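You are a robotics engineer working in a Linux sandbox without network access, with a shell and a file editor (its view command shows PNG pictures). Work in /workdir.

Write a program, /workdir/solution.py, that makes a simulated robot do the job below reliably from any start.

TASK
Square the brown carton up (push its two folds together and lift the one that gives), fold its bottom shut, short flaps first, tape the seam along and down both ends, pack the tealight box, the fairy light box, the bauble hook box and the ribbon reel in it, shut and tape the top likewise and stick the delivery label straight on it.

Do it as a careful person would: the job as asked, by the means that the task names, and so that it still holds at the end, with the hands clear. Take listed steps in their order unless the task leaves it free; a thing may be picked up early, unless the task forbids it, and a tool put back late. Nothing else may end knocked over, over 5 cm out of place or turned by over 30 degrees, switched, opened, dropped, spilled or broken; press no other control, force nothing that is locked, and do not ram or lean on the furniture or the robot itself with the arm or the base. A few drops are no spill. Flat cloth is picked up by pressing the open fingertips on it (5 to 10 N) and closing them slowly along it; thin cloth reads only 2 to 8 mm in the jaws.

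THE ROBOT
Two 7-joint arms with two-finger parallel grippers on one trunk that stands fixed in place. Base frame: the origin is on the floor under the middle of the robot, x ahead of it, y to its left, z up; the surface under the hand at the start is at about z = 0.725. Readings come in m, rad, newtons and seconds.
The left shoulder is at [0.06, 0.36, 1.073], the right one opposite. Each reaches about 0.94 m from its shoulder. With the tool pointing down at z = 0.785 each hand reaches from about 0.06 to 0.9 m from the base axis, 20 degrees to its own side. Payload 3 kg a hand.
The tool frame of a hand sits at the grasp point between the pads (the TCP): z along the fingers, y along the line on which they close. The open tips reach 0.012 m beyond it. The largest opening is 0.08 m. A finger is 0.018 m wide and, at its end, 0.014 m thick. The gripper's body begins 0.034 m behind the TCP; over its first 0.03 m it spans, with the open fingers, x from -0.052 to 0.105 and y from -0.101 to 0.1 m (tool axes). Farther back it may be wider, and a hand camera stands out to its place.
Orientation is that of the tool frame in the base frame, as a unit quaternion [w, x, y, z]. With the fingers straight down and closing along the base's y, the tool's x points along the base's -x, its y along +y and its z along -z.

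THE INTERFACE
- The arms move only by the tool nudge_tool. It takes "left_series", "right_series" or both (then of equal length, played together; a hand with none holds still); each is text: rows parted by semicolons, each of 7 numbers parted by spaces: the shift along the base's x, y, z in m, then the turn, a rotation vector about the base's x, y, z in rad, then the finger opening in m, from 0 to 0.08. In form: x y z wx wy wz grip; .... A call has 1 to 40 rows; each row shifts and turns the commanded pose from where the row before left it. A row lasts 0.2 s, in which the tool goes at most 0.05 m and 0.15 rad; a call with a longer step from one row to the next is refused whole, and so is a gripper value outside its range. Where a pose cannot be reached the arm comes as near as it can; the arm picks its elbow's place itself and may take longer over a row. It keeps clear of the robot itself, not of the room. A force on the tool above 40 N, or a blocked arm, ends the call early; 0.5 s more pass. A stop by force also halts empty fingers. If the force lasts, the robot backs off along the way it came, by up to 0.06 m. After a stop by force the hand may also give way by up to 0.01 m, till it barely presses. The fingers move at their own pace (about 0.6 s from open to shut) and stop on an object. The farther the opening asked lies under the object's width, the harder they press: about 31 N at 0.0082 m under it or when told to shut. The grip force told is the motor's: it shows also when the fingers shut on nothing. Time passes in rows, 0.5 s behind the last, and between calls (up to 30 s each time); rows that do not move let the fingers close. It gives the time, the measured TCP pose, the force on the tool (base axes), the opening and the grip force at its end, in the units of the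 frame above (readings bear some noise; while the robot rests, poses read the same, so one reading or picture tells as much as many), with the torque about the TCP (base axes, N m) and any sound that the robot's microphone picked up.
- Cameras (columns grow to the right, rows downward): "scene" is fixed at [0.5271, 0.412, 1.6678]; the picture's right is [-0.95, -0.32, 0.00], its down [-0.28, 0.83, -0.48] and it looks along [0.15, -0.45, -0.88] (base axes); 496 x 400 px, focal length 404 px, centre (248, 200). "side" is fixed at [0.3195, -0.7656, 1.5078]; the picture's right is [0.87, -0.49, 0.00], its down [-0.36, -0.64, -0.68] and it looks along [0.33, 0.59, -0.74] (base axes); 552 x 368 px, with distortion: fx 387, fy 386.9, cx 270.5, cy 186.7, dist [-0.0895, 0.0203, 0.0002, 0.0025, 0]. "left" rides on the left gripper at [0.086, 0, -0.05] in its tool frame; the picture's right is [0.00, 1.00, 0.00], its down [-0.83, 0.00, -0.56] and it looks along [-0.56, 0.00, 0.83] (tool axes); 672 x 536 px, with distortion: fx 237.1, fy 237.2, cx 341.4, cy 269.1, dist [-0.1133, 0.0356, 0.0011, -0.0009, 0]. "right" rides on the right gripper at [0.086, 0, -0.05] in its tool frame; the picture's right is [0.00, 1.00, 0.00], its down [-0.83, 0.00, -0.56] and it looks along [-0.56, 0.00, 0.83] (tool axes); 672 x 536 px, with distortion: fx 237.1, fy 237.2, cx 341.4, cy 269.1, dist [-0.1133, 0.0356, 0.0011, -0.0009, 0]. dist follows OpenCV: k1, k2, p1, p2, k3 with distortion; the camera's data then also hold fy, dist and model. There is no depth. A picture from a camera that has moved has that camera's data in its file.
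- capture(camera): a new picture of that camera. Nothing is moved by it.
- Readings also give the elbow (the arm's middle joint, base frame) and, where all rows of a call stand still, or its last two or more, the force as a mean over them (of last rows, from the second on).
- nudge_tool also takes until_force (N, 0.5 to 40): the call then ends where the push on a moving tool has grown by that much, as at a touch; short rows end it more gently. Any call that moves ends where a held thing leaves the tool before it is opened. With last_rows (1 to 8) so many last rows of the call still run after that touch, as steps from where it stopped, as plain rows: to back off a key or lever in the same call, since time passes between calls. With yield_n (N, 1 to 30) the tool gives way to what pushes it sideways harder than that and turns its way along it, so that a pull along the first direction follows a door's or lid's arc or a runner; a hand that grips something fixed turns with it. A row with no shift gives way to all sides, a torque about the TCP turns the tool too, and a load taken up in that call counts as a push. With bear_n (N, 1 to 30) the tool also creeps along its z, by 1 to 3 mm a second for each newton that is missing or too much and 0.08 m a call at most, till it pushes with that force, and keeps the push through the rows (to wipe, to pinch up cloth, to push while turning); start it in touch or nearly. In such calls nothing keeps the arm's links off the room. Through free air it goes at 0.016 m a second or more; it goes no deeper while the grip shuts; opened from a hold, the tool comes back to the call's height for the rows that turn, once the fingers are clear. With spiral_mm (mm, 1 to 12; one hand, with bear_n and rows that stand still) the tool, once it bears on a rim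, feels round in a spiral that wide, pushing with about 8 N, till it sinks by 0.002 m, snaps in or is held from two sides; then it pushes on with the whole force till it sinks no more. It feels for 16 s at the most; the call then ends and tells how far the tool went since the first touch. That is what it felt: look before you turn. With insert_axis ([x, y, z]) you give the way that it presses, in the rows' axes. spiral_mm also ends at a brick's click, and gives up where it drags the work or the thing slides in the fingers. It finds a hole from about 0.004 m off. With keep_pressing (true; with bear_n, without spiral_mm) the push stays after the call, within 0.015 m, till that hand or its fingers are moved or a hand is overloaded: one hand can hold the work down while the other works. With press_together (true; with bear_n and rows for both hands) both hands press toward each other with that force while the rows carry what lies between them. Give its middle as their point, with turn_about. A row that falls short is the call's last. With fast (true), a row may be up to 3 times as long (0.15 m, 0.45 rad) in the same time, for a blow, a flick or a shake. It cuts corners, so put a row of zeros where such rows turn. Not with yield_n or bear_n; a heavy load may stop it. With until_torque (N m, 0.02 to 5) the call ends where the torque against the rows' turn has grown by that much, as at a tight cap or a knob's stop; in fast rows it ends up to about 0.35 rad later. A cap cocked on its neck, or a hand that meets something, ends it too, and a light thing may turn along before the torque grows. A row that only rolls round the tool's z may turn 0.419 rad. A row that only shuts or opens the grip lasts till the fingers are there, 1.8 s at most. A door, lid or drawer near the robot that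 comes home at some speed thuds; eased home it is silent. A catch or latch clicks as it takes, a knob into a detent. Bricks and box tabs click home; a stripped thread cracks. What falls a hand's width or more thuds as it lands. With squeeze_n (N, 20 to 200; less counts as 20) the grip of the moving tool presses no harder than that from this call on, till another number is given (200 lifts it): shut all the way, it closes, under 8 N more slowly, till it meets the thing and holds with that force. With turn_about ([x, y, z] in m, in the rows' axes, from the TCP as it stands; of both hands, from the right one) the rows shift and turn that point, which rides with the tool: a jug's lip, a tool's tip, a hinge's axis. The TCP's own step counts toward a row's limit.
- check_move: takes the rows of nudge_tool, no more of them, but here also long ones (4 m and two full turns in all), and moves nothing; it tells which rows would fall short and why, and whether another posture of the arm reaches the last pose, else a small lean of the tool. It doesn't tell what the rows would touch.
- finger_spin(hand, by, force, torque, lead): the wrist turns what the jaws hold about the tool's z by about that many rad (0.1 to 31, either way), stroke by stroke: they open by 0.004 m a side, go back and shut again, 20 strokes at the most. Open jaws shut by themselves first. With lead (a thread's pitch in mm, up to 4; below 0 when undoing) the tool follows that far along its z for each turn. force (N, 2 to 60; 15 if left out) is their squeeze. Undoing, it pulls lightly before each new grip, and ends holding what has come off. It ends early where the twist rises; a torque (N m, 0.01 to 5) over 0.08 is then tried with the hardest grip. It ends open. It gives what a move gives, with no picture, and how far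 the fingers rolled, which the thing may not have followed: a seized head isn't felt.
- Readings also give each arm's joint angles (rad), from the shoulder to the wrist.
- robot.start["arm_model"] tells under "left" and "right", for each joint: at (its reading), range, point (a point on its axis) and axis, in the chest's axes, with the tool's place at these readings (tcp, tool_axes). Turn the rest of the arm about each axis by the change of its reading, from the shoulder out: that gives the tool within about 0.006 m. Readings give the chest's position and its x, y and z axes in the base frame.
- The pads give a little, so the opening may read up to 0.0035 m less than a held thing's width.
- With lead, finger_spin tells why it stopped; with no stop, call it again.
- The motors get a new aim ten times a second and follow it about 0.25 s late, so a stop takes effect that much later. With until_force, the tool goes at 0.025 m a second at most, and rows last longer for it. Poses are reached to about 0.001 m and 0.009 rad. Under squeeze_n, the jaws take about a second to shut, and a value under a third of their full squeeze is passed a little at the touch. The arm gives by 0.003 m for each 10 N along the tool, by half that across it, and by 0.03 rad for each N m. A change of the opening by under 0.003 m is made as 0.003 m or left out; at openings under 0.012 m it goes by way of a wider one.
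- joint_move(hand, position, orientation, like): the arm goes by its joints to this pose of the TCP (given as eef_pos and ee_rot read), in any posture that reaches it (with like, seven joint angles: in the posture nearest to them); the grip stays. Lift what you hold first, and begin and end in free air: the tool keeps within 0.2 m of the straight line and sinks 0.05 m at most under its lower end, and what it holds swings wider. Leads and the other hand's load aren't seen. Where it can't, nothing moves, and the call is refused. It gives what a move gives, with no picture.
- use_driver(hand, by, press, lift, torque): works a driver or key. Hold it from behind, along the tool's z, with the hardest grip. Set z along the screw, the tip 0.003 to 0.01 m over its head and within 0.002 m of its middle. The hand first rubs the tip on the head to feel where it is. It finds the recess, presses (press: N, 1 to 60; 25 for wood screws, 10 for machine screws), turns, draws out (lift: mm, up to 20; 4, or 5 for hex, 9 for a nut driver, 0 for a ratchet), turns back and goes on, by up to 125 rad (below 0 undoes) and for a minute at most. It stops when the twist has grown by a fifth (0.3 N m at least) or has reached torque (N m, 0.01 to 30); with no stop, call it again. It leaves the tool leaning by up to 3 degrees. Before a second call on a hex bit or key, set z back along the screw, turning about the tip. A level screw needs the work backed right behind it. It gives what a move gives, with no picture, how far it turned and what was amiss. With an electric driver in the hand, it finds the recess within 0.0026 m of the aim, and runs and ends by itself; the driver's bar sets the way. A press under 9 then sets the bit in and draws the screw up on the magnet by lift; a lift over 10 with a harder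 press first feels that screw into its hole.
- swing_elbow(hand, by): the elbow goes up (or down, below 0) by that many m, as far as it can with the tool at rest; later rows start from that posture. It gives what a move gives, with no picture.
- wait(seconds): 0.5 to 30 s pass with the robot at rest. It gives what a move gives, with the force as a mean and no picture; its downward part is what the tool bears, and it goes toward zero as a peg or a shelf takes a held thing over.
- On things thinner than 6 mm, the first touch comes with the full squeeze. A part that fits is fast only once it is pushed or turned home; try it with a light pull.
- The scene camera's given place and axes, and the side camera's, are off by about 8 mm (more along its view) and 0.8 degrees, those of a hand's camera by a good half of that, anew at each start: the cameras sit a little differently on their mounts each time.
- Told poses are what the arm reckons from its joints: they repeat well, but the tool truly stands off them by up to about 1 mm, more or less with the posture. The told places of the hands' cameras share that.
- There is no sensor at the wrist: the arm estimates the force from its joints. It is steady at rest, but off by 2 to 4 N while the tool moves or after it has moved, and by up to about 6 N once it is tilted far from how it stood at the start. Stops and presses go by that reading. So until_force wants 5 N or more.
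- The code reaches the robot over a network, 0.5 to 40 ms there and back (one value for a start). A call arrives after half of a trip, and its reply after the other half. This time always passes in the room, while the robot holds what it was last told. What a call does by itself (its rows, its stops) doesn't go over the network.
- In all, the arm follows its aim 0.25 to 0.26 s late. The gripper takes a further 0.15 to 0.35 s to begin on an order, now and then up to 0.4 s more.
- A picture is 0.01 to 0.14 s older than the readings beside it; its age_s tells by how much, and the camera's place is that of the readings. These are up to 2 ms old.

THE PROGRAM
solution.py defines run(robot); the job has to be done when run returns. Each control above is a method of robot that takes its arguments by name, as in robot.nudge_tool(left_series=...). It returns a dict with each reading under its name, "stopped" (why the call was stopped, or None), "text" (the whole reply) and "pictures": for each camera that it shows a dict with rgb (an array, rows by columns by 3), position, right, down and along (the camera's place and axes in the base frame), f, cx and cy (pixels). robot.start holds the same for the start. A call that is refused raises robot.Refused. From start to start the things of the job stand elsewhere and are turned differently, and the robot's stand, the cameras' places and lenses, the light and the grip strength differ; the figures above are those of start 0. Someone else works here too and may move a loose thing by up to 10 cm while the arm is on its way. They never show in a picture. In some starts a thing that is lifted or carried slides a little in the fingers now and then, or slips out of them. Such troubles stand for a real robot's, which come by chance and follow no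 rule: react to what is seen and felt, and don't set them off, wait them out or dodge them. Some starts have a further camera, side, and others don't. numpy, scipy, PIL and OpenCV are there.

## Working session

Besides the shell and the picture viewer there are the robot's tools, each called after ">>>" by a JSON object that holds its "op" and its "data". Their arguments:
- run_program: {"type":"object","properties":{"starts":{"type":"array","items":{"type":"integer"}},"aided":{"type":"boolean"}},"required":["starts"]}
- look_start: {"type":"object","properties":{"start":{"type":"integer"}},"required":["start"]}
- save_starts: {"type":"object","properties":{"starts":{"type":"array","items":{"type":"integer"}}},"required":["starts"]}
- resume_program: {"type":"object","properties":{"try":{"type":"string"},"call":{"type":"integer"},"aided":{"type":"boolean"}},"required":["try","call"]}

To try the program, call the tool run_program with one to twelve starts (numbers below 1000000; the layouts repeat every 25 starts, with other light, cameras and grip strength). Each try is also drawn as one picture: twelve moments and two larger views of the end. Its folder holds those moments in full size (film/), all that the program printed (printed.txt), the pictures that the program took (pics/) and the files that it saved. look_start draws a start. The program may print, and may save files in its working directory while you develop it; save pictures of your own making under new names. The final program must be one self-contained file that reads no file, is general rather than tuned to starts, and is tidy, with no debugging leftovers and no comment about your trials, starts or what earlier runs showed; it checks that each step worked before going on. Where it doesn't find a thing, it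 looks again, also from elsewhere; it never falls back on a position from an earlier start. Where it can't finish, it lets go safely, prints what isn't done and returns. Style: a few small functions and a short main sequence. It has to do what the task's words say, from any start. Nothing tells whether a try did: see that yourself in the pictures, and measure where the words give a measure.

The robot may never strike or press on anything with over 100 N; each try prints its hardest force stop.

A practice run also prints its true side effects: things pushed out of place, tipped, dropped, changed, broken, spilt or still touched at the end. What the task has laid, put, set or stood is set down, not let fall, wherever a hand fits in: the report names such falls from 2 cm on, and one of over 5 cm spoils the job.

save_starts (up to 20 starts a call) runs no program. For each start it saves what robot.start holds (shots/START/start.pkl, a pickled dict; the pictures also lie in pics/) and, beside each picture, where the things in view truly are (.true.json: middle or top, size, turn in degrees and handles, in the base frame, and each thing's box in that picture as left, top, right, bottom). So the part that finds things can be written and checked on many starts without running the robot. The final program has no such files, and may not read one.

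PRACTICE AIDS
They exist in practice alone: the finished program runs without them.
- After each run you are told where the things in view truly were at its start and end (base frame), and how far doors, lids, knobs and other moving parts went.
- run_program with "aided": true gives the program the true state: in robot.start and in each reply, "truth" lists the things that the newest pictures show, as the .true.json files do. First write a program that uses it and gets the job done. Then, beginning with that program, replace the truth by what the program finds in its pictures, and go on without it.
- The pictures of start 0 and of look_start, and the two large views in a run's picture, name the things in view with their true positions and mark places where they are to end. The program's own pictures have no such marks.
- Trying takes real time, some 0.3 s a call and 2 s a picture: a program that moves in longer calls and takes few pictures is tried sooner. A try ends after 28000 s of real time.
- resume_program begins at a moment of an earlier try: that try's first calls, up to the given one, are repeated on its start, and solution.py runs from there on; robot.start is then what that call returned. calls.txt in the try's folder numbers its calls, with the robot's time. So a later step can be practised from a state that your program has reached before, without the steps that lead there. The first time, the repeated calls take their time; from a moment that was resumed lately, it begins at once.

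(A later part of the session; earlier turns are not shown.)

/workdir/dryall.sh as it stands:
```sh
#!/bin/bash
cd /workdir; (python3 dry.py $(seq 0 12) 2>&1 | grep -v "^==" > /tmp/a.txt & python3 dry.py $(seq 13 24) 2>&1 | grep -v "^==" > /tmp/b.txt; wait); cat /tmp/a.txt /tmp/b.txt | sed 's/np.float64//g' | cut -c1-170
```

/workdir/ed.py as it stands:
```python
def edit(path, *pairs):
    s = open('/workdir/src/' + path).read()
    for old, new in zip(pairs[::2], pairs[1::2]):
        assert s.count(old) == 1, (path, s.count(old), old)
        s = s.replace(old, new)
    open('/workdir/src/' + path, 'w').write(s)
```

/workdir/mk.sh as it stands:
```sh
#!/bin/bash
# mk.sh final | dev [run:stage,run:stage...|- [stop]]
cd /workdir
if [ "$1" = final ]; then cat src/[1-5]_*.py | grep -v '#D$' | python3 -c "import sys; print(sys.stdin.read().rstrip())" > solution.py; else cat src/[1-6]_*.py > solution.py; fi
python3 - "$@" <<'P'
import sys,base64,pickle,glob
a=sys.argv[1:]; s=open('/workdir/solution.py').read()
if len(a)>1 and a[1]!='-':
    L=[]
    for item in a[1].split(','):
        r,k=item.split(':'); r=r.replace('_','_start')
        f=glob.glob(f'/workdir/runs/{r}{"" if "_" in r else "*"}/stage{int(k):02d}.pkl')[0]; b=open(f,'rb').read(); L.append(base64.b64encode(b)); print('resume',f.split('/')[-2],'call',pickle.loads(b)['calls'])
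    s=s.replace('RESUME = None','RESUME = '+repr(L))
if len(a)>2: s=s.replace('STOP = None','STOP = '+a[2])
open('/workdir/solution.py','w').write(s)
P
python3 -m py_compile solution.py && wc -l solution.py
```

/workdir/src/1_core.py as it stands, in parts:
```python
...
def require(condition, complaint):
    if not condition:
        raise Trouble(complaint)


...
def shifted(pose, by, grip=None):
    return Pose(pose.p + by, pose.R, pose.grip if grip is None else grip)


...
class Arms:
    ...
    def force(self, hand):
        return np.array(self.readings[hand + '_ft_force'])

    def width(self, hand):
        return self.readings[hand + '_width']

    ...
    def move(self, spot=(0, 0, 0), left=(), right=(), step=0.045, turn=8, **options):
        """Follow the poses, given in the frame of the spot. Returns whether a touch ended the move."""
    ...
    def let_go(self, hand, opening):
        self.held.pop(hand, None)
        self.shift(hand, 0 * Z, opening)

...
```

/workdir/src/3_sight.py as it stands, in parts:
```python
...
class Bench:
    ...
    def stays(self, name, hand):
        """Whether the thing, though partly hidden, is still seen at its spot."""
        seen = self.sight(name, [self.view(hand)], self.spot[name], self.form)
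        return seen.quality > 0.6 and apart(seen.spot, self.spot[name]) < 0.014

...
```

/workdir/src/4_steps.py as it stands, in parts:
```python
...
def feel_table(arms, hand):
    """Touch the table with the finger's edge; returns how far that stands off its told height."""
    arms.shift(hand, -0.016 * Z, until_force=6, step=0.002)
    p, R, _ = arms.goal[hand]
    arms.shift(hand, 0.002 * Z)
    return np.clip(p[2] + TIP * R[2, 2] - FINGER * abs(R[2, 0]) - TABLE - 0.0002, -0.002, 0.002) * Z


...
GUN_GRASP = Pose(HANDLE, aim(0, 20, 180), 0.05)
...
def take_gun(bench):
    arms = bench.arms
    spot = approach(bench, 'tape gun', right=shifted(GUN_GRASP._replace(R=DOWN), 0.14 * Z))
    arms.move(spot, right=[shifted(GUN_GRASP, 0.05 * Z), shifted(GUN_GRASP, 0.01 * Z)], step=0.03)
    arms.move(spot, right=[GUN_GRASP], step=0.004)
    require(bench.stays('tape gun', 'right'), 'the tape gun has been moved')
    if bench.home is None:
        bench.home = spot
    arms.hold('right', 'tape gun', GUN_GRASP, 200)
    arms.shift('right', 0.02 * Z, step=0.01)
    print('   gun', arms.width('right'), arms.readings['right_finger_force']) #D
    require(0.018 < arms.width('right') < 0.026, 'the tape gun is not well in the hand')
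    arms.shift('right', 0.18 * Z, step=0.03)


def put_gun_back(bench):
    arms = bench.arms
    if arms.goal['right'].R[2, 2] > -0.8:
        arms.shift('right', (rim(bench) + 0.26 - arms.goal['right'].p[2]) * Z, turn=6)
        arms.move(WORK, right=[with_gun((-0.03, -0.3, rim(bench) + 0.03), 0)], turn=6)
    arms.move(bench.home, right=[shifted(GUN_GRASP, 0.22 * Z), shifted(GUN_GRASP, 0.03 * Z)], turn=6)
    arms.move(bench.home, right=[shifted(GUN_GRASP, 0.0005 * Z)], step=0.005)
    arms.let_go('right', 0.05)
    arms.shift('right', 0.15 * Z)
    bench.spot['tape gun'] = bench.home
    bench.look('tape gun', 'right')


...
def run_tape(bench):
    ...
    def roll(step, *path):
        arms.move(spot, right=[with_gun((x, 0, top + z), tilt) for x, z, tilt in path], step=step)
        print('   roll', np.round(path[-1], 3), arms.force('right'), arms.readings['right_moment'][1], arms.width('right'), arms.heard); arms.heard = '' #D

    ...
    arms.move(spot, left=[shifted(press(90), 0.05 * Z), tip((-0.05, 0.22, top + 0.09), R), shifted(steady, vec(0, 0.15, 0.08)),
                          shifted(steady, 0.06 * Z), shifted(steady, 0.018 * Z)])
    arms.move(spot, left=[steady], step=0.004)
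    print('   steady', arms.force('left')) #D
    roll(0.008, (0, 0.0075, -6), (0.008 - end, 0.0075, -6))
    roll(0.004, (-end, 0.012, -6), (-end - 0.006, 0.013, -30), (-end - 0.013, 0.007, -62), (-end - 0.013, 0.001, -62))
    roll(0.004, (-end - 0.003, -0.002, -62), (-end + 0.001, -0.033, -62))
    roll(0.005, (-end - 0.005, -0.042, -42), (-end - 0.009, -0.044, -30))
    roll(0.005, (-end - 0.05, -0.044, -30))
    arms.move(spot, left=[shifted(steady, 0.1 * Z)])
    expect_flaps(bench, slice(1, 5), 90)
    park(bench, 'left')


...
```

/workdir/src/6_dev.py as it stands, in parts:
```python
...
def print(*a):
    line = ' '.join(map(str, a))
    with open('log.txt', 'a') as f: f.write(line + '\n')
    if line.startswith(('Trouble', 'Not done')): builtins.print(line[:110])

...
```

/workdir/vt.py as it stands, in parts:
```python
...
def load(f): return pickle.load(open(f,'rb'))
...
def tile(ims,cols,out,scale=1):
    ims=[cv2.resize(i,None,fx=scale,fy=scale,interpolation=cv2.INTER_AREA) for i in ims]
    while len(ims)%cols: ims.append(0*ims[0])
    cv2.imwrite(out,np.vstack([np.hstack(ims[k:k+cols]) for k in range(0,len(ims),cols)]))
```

```bash
cd /workdir; cut -c1-170 runs/055_start101/log.txt | head -90; grep -h "sight tape gun 1" runs/055*/log.txt | cut -c1-80 | head -50
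```

```text
== 0 find the things call 0 t=0.0
   sight carton 8 1.25 [ 0.7193 -0.0861  1.4733] [0. 0. 0. 0. 0.]
   sight tape gun 8 1.03 [ 0.7908 -0.3957  6.887 ] 
   sight label 8 1.25 [  0.7357  -0.6189 -16.9858] 
   sight tealight box 8 1.19 [  0.8332   0.1804 -90.7967] 
   sight fairy light box 8 1.05 [ 0.6778  0.2927 16.7923] 
   sight ribbon reel 8 1.09 [ 0.6981  0.1796 -0.5   ] 
   sight carton 8 1.64 [ 0.7211 -0.0807  1.4563] [0. 0. 0. 0. 0.]
   sight tape gun 8 1.74 [ 0.7912 -0.3968  9.0328] 
   sight label 8 1.85 [  0.7415  -0.627  -17.0758] 
   sight tealight box 8 1.81 [  0.8356   0.1836 -90.7555] 
   sight fairy light box 8 1.75 [ 0.6844  0.291  17.7343] 
   sight ribbon reel 8 1.59 [ 0.7018  0.1817 -0.5   ] 
   sight bauble hook box 8 1.8 [ 0.8098  0.3585 51.8762] 
== 1 square the carton up call 12 t=15.3
   room 0.03 [ 0.641 -0.13  -8.   ] [ 0.721 -0.081  1.456] -0.007
   sight carton 1 1.57 [ 0.7214 -0.0812  1.6519] [0. 0. 0. 0. 0.]
   sight carton 1 1.55 [ 0.6396 -0.1325 -8.4521] [0. 0. 0. 0. 0.]
   room 0.03 [ 0.641 -0.13  -8.   ] [ 0.64  -0.132 -8.452] 0.029
   bring tealight box ('left', array([-21.,  -5.,   0., -76.])) [  0.78         0.24       -90.75550895]
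   sight tealight box 1 1.56 [  0.8353   0.1848 -90.7577] 
   sight tealight box 1 1.24 [  0.8353   0.1842 -91.265 ] 
   picked tealight box 0.0429 0.042
   sight tealight box 1 1.4 [  0.7816   0.2415 -81.5107] 
   sight carton 2 1.52 [ 0.6382 -0.1321 -8.5456] [0. 0. 0. 0. 0.]
Trouble: stopped in row 6 (right hand): the force on the tool passed its limit at 40 N (the readings are from after the stop); the commanded pose is now the measured one
   ['attempt:1504', 'square_up:903', 'open_up:870', 'feel_table:858', 'shift:183', 'move:179', 'require:33'] 68.8
   sight carton 8 1.56 [ 0.64   -0.1301 -8.4987] [0. 0. 0. 0. 0.]
   sight carton 8 0.34 [ 0.5813 -0.1126 71.4294] [16.  0.  0.  0.  0.]
   sight carton 8 1.55 [ 0.64   -0.1302 -8.4716] [0. 0. 0. 0. 0.]
   sight tape gun 8 1.73 [ 0.791  -0.3968  9.0626] 
   sight label 8 1.85 [  0.7417  -0.6273 -17.4081] 
   sight tealight box 8 1.8 [  0.781    0.2401 -80.8934] 
   sight fairy light box 8 1.76 [ 0.684   0.2911 17.6856] 
   sight ribbon reel 8 1.55 [ 0.7022  0.1819 -0.5   ] 
   sight bauble hook box 8 1.79 [ 0.8096  0.3589 51.8912] 
   room 0.03 [ 0.641 -0.13  -8.   ] [ 0.64  -0.13  -8.472] 0.031
   sight carton 2 1.48 [ 0.6383 -0.132  -8.5746] [0. 0. 0. 0. 0.]
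   table [array([-0.        , -0.        , -0.00016342]), array([0.        , 0.        , 0.00027287])]
   open 2 [-1.2  2.1 -0.5] [ 1.   1.5 -1.4]
   open 2 [-0.7 11.5  1.9] [ 0.8 -8.6 -1.5]
   open 6 [-0.3 11.6  1.4] [-0.5 -9.6 -0.4]
   open 6 [-0.1 19.8  2.9] [ -2.1 -18.8  -0.1]
   open 10 [ 0.4 17.5  1.9] [ -1.2 -17.3  -0.8]
   open 15 [-1.1 11.9  1.6] [-1.1 -8.  -2. ]
   raised [-0.1  4.  -1. ] [-1.6 -4.5 -2.7]
   bent [ 1.4  5.6 -0.4] [-0.7 -5.  -1.5]
   sight carton 2 1.76 [ 0.6454 -0.1474 -7.1881] [15.  0.  0.  0.  0.]
== 2 stand it bottom up call 84 t=173.2
   sight carton 2 1.48 [ 0.6461 -0.1466 -7.4624] [16.  0.  0.  0.  0.]
   clasp 0 -0.006 [-0.5 12.1  5.8] [ -1.9 -15.1   1.1]
   turned [ 2.4 10.8  1.5] [ -1.  -11.5  -1.2] 
   sight carton 2 1.51 [ 0.6451 -0.1404 -6.7699] [-1.  1.  2.  1.  3.]
== 3 fold the bottom shut call 96 t=199.9
   sight carton 2 1.38 [ 0.646  -0.1395 -6.9684] [0. 1. 2. 4. 3.]
   swept [-0.2  3.8  4.3] [-0.6 -3.4  6.3]
   sight carton 2 1.42 [ 0.6455 -0.1388 -7.0109] [  1.   1.   1. -52. -50.]
   swept [0.4 1.4 5.2] [-4.9  2.4  4.8]
   sight carton 2 1.55 [ 0.646  -0.1397 -7.3206] [  1.  62.  62. -57. -56.]
   sight carton 2 1.57 [ 0.6453 -0.14   -7.1709] [  2.  65.  62. -57. -56.]
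   hold [0.1 3.5 2.7]
   A down [-0.7  0.9  7.5]
   sight carton 2 1.56 [ 0.6443 -0.1379 -7.456 ] [ 2. 89. 89. 53. 51.]
== 4 tape the bottom call 131 t=284.4
   sight tape gun 1 1.71 [ 0.7903 -0.3979  9.128 ] 
   sight tape gun 1 0.51 [ 0.7764 -0.3876  9.3505] 
Trouble: the tape gun has been moved
   ['attempt:1504', 'tape:1181', 'take_gun:1087', 'require:33'] 291.3
   sight carton 8 1.52 [ 0.6436 -0.1387 -7.2451] [ 2. 89. 89. 52. 49.]
   sight carton 8 0 True [0. 0. 0. 0. 0.]
   sight carton 8 0 True [15.  0.  0.  0.  0.]
   sight carton 8 1.51 [ 0.6438 -0.1386 -7.1162] [ 2. 89. 89. 52. 50.]
   sight tape gun 8 1.71 [ 0.7907 -0.3969  9.0628] 
   sight label 8 1.83 [  0.7416  -0.6274 -17.5237] 
   sight tealight box 8 1.77 [  0.7815   0.24   -80.9746] 
   sight fairy light box 8 1.71 [ 0.6845  0.2912 17.5459] 
   sight ribbon reel 8 1.68 [ 0.7025  0.1816 -0.5   ] 
   sight bauble hook box 8 1.77 [ 0.8102  0.3587 51.8927] 
   sight tape gun 1 1.72 [ 0.7907 -0.3976  9.1062] 
   sight tape gun 1 0.59 [ 0.7767 -0.3907  9.1048] 
Trouble: the tape gun has been moved
   ['attempt:1504', 'tape:1181', 'take_gun:1087', 'require:33'] 326.9
   sight carton 8 1.51 [ 0.6437 -0.1384 -7.3218] [ 2. 89. 89. 52. 49.]
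   sight carton 8 0 True [0. 0. 0. 0. 0.]
   sight carton 8 0 True [15.  0.  0.  0.  0.]
   sight carton 8 1.51 [ 0.6437 -0.1386 -7.332 ] [ 2. 89. 89. 52. 49.]
   sight tape gun 8 1.73 [ 0.7904 -0.397   9.1257] 
   sight label 8 1.82 [  0.7415  -0.6271 -17.4978] 
   sight tealight box 8 1.79 [  0.7815   0.2402 -81.0259] 
   sight fairy light box 8 1.76 [ 0.6847  0.2914 17.5554] 
   sight tape gun 1 1.71 [ 0.7903 -0.3979  9.128 ] 
   sight tape gun 1 0.51 [ 0.7764 -0.3876  9.3505] 
   sight tape gun 1 1.72 [ 0.7907 -0.3976  9.1062] 
   sight tape gun 1 0.59 [ 0.7767 -0.3907  9.1048] 
   sight tape gun 1 1.72 [ 0.7906 -0.3973  9.1933] 
   sight tape gun 1 0.57 [ 0.7835 -0.3857  9.0476] 
   sight tape gun 1 1.72 [ 0.7903 -0.3978  9.2902] 
   sight tape gun 1 0.38 [ 0.7626 -0.3897  9.3877] 
   sight tape gun 1 1.73 [ 0.7909 -0.3976  9.4449] 
   sight tape gun 1 0.41 [ 0.77   -0.3883  9.4804] 
   sight tape gun 1 1.75 [ 0.7572 -0.4721  4.9515] 
   sight tape gun 1 0.52 [ 0.7573 -0.4623  5.0656] 
   sight tape gun 1 1.76 [ 0.7598 -0.4716  5.0115] 
   sight tape gun 1 0.53 [ 0.7598 -0.4613  5.1658] 
   sight tape gun 1 1.76 [ 0.759 -0.471  5.152] 
   sight tape gun 1 0.3 [ 0.759  -0.4706  4.9869] 
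   sight tape gun 1 1.73 [ 0.7592 -0.4715  5.0648] 
   sight tape gun 1 0.43 [ 0.7557 -0.4575  5.0738] 
   sight tape gun 1 1.79 [ 0.7596 -0.4709  5.215 ] 
   sight tape gun 1 0.35 [ 0.7593 -0.4693  4.5291] 
   sight tape gun 1 1.77 [ 0.759  -0.4216  5.1194] 
   sight tape gun 1 0.47 [ 0.759  -0.4216  5.1194] 
   sight tape gun 1 1.73 [ 0.7584 -0.4218  5.3197] 
   sight tape gun 1 0.48 [ 0.7373 -0.4154  5.1998] 
   sight tape gun 1 1.77 [ 0.76   -0.4215  5.4184] 
   sight tape gun 1 0.63 [ 0.7529 -0.4103  5.3468] 
   sight tape gun 1 1.81 [ 0.7625 -0.4225  4.7868] 
   sight tape gun 1 1.74 [ 0.762  -0.4222  4.7935] 
   sight tape gun 1 0.45 [ 0.762  -0.4222  4.7935] 
   sight tape gun 1 1.77 [ 0.7629 -0.4214  5.1004] 
   sight tape gun 1 0.58 [ 0.7384 -0.4154  4.9642] 
   sight tape gun 1 1.73 [ 0.762  -0.4219  5.0006] 
   sight tape gun 1 0.51 [ 0.7619 -0.4219  4.9895] 
   sight tape gun 1 1.73 [ 0.7617 -0.4223  4.9793] 
   sight tape gun 1 0.41 [ 0.7617 -0.4223  4.9793] 
   sight tape gun 1 1.75 [ 0.762  -0.4216  5.1068] 
   sight tape gun 1 0.53 [ 0.7619 -0.4211  4.8361] 
   sight tape gun 1 1.75 [ 0.8545 -0.4317  1.638 ] 
   sight tape gun 1 0.44 [ 0.858  -0.4178  1.7372] 
   sight tape gun 1 1.78 [ 0.8564 -0.4307  2.0731] 
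   sight tape gun 1 0.48 [ 0.8631 -0.4192  1.9201] 
   sight tape gun 1 1.76 [ 0.8546 -0.4313  1.9091] 
   sight tape gun 1 0.51 [ 0.8617 -0.4214  1.753 ] 
   sight tape gun 1 1.76 [ 0.8543 -0.4313  1.9596] 
   sight tape gun 1 0.53 [ 0.8611 -0.42    1.7882] 
   sight tape gun 1 1.76 [ 0.8541 -0.4316  2.0203] 
   sight tape gun 1 0.43 [ 0.8576 -0.4176  2.0674] 
```

```bash
cd /workdir; ls runs/055_start101 | grep take_gun | head -4; python3 - <<'EOF'
import glob,pickle,cv2,numpy as np
fs=sorted(glob.glob('runs/055_start101/look*take_gun*'))[:2]
cv2.imwrite('/tmp/m.png',np.hstack([list(pickle.load(open(f,'rb'))['pics'].values())[0]['rgb'][...,::-1] for f in fs]))
EOF
grep -v "sight" runs/055_start111/log.txt | cut -c1-150 | sed -n 20,140p
```

```text
look042_take_gun_approach.pkl
look043_take_gun_stays.pkl
look052_take_gun_approach.pkl
look053_take_gun_stays.pkl
   swept [-1.5  4.   4.4] [-1.3 -5.4  4.1]
   swept [ 5.5 -0.5  2.5] [-4.4  1.6  4.1]
   hold [ 0.4 -0.3  1.4]
   A down [ 3.3 -0.3  5.8]
== 4 tape the bottom call 105 t=243.7
Trouble: the tape gun has been moved
   ['attempt:1504', 'tape:1181', 'take_gun:1087', 'require:33'] 251.0
Trouble: the tape gun has been moved
   ['attempt:1504', 'tape:1181', 'take_gun:1087', 'require:33'] 285.9
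   gun 0.022 22.0
   pressed [ 0.1 -1.  17.3]
   roll [ 0.11  0.   10.  ] [ 4.2  0.1 -6.3] -0.31 0.023 heard: rip, rip
   roll [ 0.074  0.008 -4.   ] [-1.   0.   3.2] 0.33 0.022 heard: rip, rip, rip
   steady [-3.4  3.2 14. ]
   roll [-0.106  0.008 -6.   ] [ 0.5 -0.9 10.2] 0.04 0.022 heard: rip, rip, rip, rip
   roll [ -0.126   0.001 -62.   ] [ 0.4  0.8 -4.8] 0.55 0.022 
   roll [ -0.112  -0.033 -62.   ] [-4.3  0.8 -5.8] 1.0 0.0236 heard: rip, rip
   roll [ -0.122  -0.044 -30.   ] [ 0.4  0.5 -6.8] 0.56 0.0232 
   roll [ -0.164  -0.044 -30.   ] [-0.7  1.4 -6.4] 0.51 0.0232 
   taped [1. 1. 1.] [61, 63]
== 5 stand the carton upright call 197 t=426.7
   clasp 0 -0.006 [ 2.3 13.5  1. ] [ -2.4 -12.4   1.1]
   turned [ 2.6 12.3 -2.3] [ -2.1 -12.8  -2. ] heard: snap
   clasp 12 -0.008 [ 2.7 18.1  1.7] [ -3.1 -15.7   2.6]
   turned [ 0.7 16.3 -2.1] [  0.  -14.7  -3.3] 
== 6 open the top call 222 t=483.0
   swept [-0.1  4.2  2.2] [-1.6 -4.7  4. ]
   swept [-0.4  1.9  3.5] [1.6 2.1 2.5]
== 7 pack the tealight box call 241 t=521.2
   picked tealight box 0.0412 0.042
   in [ 2.7 -0.3 -1.7] 0.0 0.0412
== 8 pack the fairy light box call 259 t=546.7
   picked fairy light box 0.0488 0.05
   in [ 0.2 -0.2  2.5] 0.0 0.0488
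== 9 pack the bauble hook box call 277 t=576.0
   picked bauble hook box 0.0436 0.045
   in [-0.1  0.8 -0.2] 0.0 0.0436
== 10 pack the ribbon reel call 295 t=596.3
   picked ribbon reel 0.0548 0.056
   in [ 2.3  1.3 -2.5] 0.0 0.0548
== 11 fold the top shut call 313 t=619.2
   swept [ 4.5 -0.4  0.3] [-6.  -0.5  3.2]
   hold [-0.2  0.5 -1.1]
   A down [ 0.8 -4.4  5.1]
== 12 tape the top call 340 t=696.4
Trouble: the tape gun has been moved
   ['attempt:1504', 'tape:1181', 'take_gun:1087', 'require:33'] 703.7
Trouble: the tape gun has been moved
   ['attempt:1504', 'tape:1181', 'take_gun:1087', 'require:33'] 743.9
Trouble: the tape gun has been moved
   ['attempt:1504', 'tape:1181', 'take_gun:1087', 'require:33'] 783.4
Trouble: the tape gun has been moved
   ['attempt:1504', 'tape:1181', 'take_gun:1087', 'require:33'] 823.7
Trouble: the tape gun has been moved
   ['attempt:1504', 'tape:1181', 'take_gun:1087', 'require:33'] 865.4
Not done tape the top
```

View /tmp/m.png

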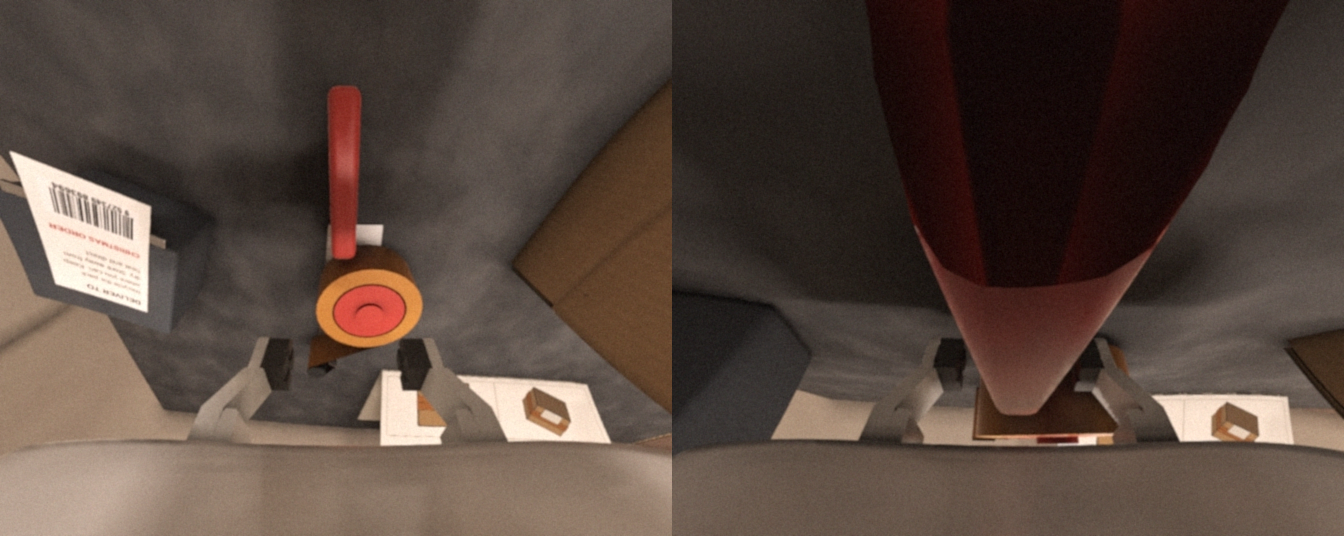

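```bash
cd /workdir; sed -n 40,52p runs/055_start101/calls.txt | cut -c1-260; ls runs/055_start111 | grep is_taped; python3 - <<'EOF'
import glob,pickle,cv2,numpy as np
fs=sorted(glob.glob('runs/055_start111/look*tape_is_taped*'))[:4]
from vt import tile
tile([list(pickle.load(open(f,'rb'))['pics'].values())[0]['rgb'][...,::-1] for f in fs],2,'/tmp/m.png',.9)
for f in sorted(glob.glob('runs/055_start101/look*open_up*')): d=pickle.load(open(f,'rb')); print(f,d['readings']['right_joint angles'],d['readings']['left_joint angles'],d['readings']['right_ft_force'])
EOF
```

```text
40 67.2 s nudge_tool
41 68.8 s nudge_tool
42 70.3 s wait
43 71.0 s nudge_tool
44 72.0 s nudge_tool
45 74.5 s nudge_tool
46 75.2 s nudge_tool
47 76.1 s nudge_tool
48 78.6 s nudge_tool
49 82.5 s nudge_tool
50 84.2 s nudge_tool
51 84.2 s capture
52 84.2 s capture
look058_tape_is_taped.pkl
look059_tape_is_taped.pkl
look060_tape_is_taped.pkl
look061_tape_is_taped.pkl
runs/055_start101/look014_open_up_approach.pkl [0.382, 0.342, -0.374, 2.215, 0.648, 0.661, 1.223] [0.253, 0.621, 0.185, 1.745, 0.086, 0.745, 1.763] [0.7, 1.1, -1.2]
runs/055_start101/look015_open_up_approach.pkl [0.382, 0.342, -0.374, 2.215, 0.648, 0.661, 1.223] [0.253, 0.621, 0.185, 1.745, 0.086, 0.745, 1.763] [0.7, 1.1, -1.2]
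runs/055_start101/look024_open_up_approach.pkl [0.62, 0.394, -0.614, 2.196, 0.763, 0.73, 1.155] [0.4, 0.609, 0.016, 1.749, 0.241, 0.75, 1.662] [0.3, 1.8, -0.6]
runs/055_start101/look025_open_up_approach.pkl [0.62, 0.394, -0.614, 2.196, 0.763, 0.73, 1.155] [0.4, 0.609, 0.016, 1.749, 0.241, 0.75, 1.662] [0.3, 1.8, -0.6]
```

View /tmp/m.png

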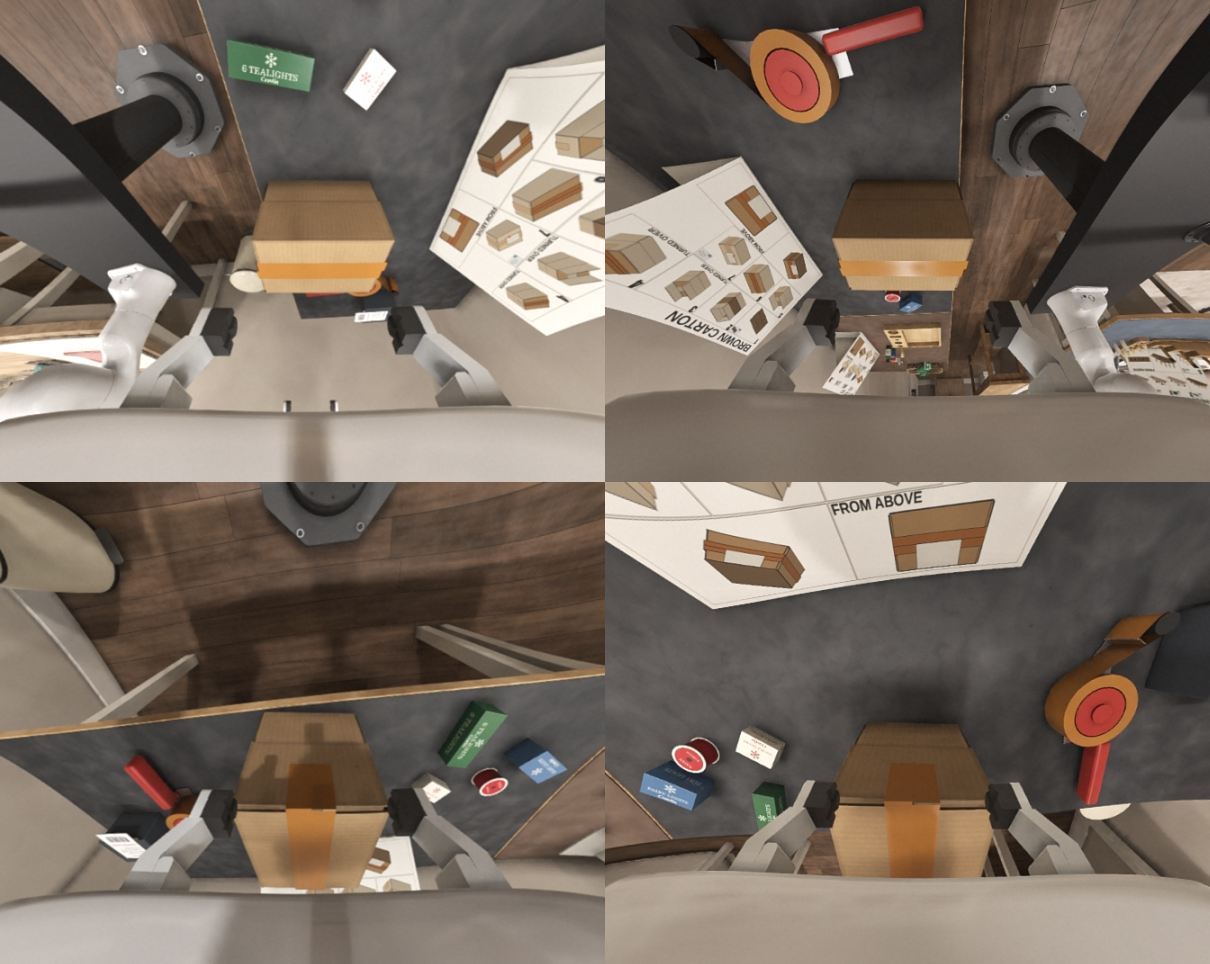

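```bash
cd /workdir; python3 - <<'EOF'
import sys; sys.path.insert(0,'/workdir')
from ed import edit
edit('4_steps.py',
'''    arms.move(spot, right=[shifted(GUN_GRASP, 0.05 * Z), shifted(GUN_GRASP, 0.01 * Z)], step=0.03)
    arms.move(spot, right=[GUN_GRASP], step=0.004)
    require(bench.stays('tape gun', 'right'), 'the tape gun has been moved')
''','''    arms.move(spot, right=[shifted(GUN_GRASP, 0.06 * Z)], step=0.03)
    require(bench.stays('tape gun', 'right'), 'the tape gun has been moved')
    arms.move(spot, right=[shifted(GUN_GRASP, 0.01 * Z)], step=0.03)
    arms.move(spot, right=[GUN_GRASP], step=0.004)
''',
"until_force=6, step=0.002)", "until_force=6, step=0.001)",
'''    roll(0.005, (-end - 0.05, -0.044, -30))
''','''    roll(0.005, (-end - 0.05, -0.044, -30))
    roll(0.008, (-end - 0.06, 0.02, -20))
''',
'''    arms.let_go('right', 0.05)
''','''    print('   gun back', arms.width('right'), arms.force('right'), arms.heard); arms.heard = '' #D
    arms.let_go('right', 0.05)
''')
EOF
./mk.sh dev; python3 dry.py 11 2>&1 | sed 's/np.float64//g' | grep -i "run_tape\|done\|Trouble" | cut -c1-200
```

```text
1568 solution.py
!! arms near ((0.029), (0.029), (0.083)) tape:1185/run_tape:1149/f:1535
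!! arms near ((0.029), (0.029), (0.084)) tape:1185/run_tape:1149/f:1535
start 11 done 257 calls 738 s
```

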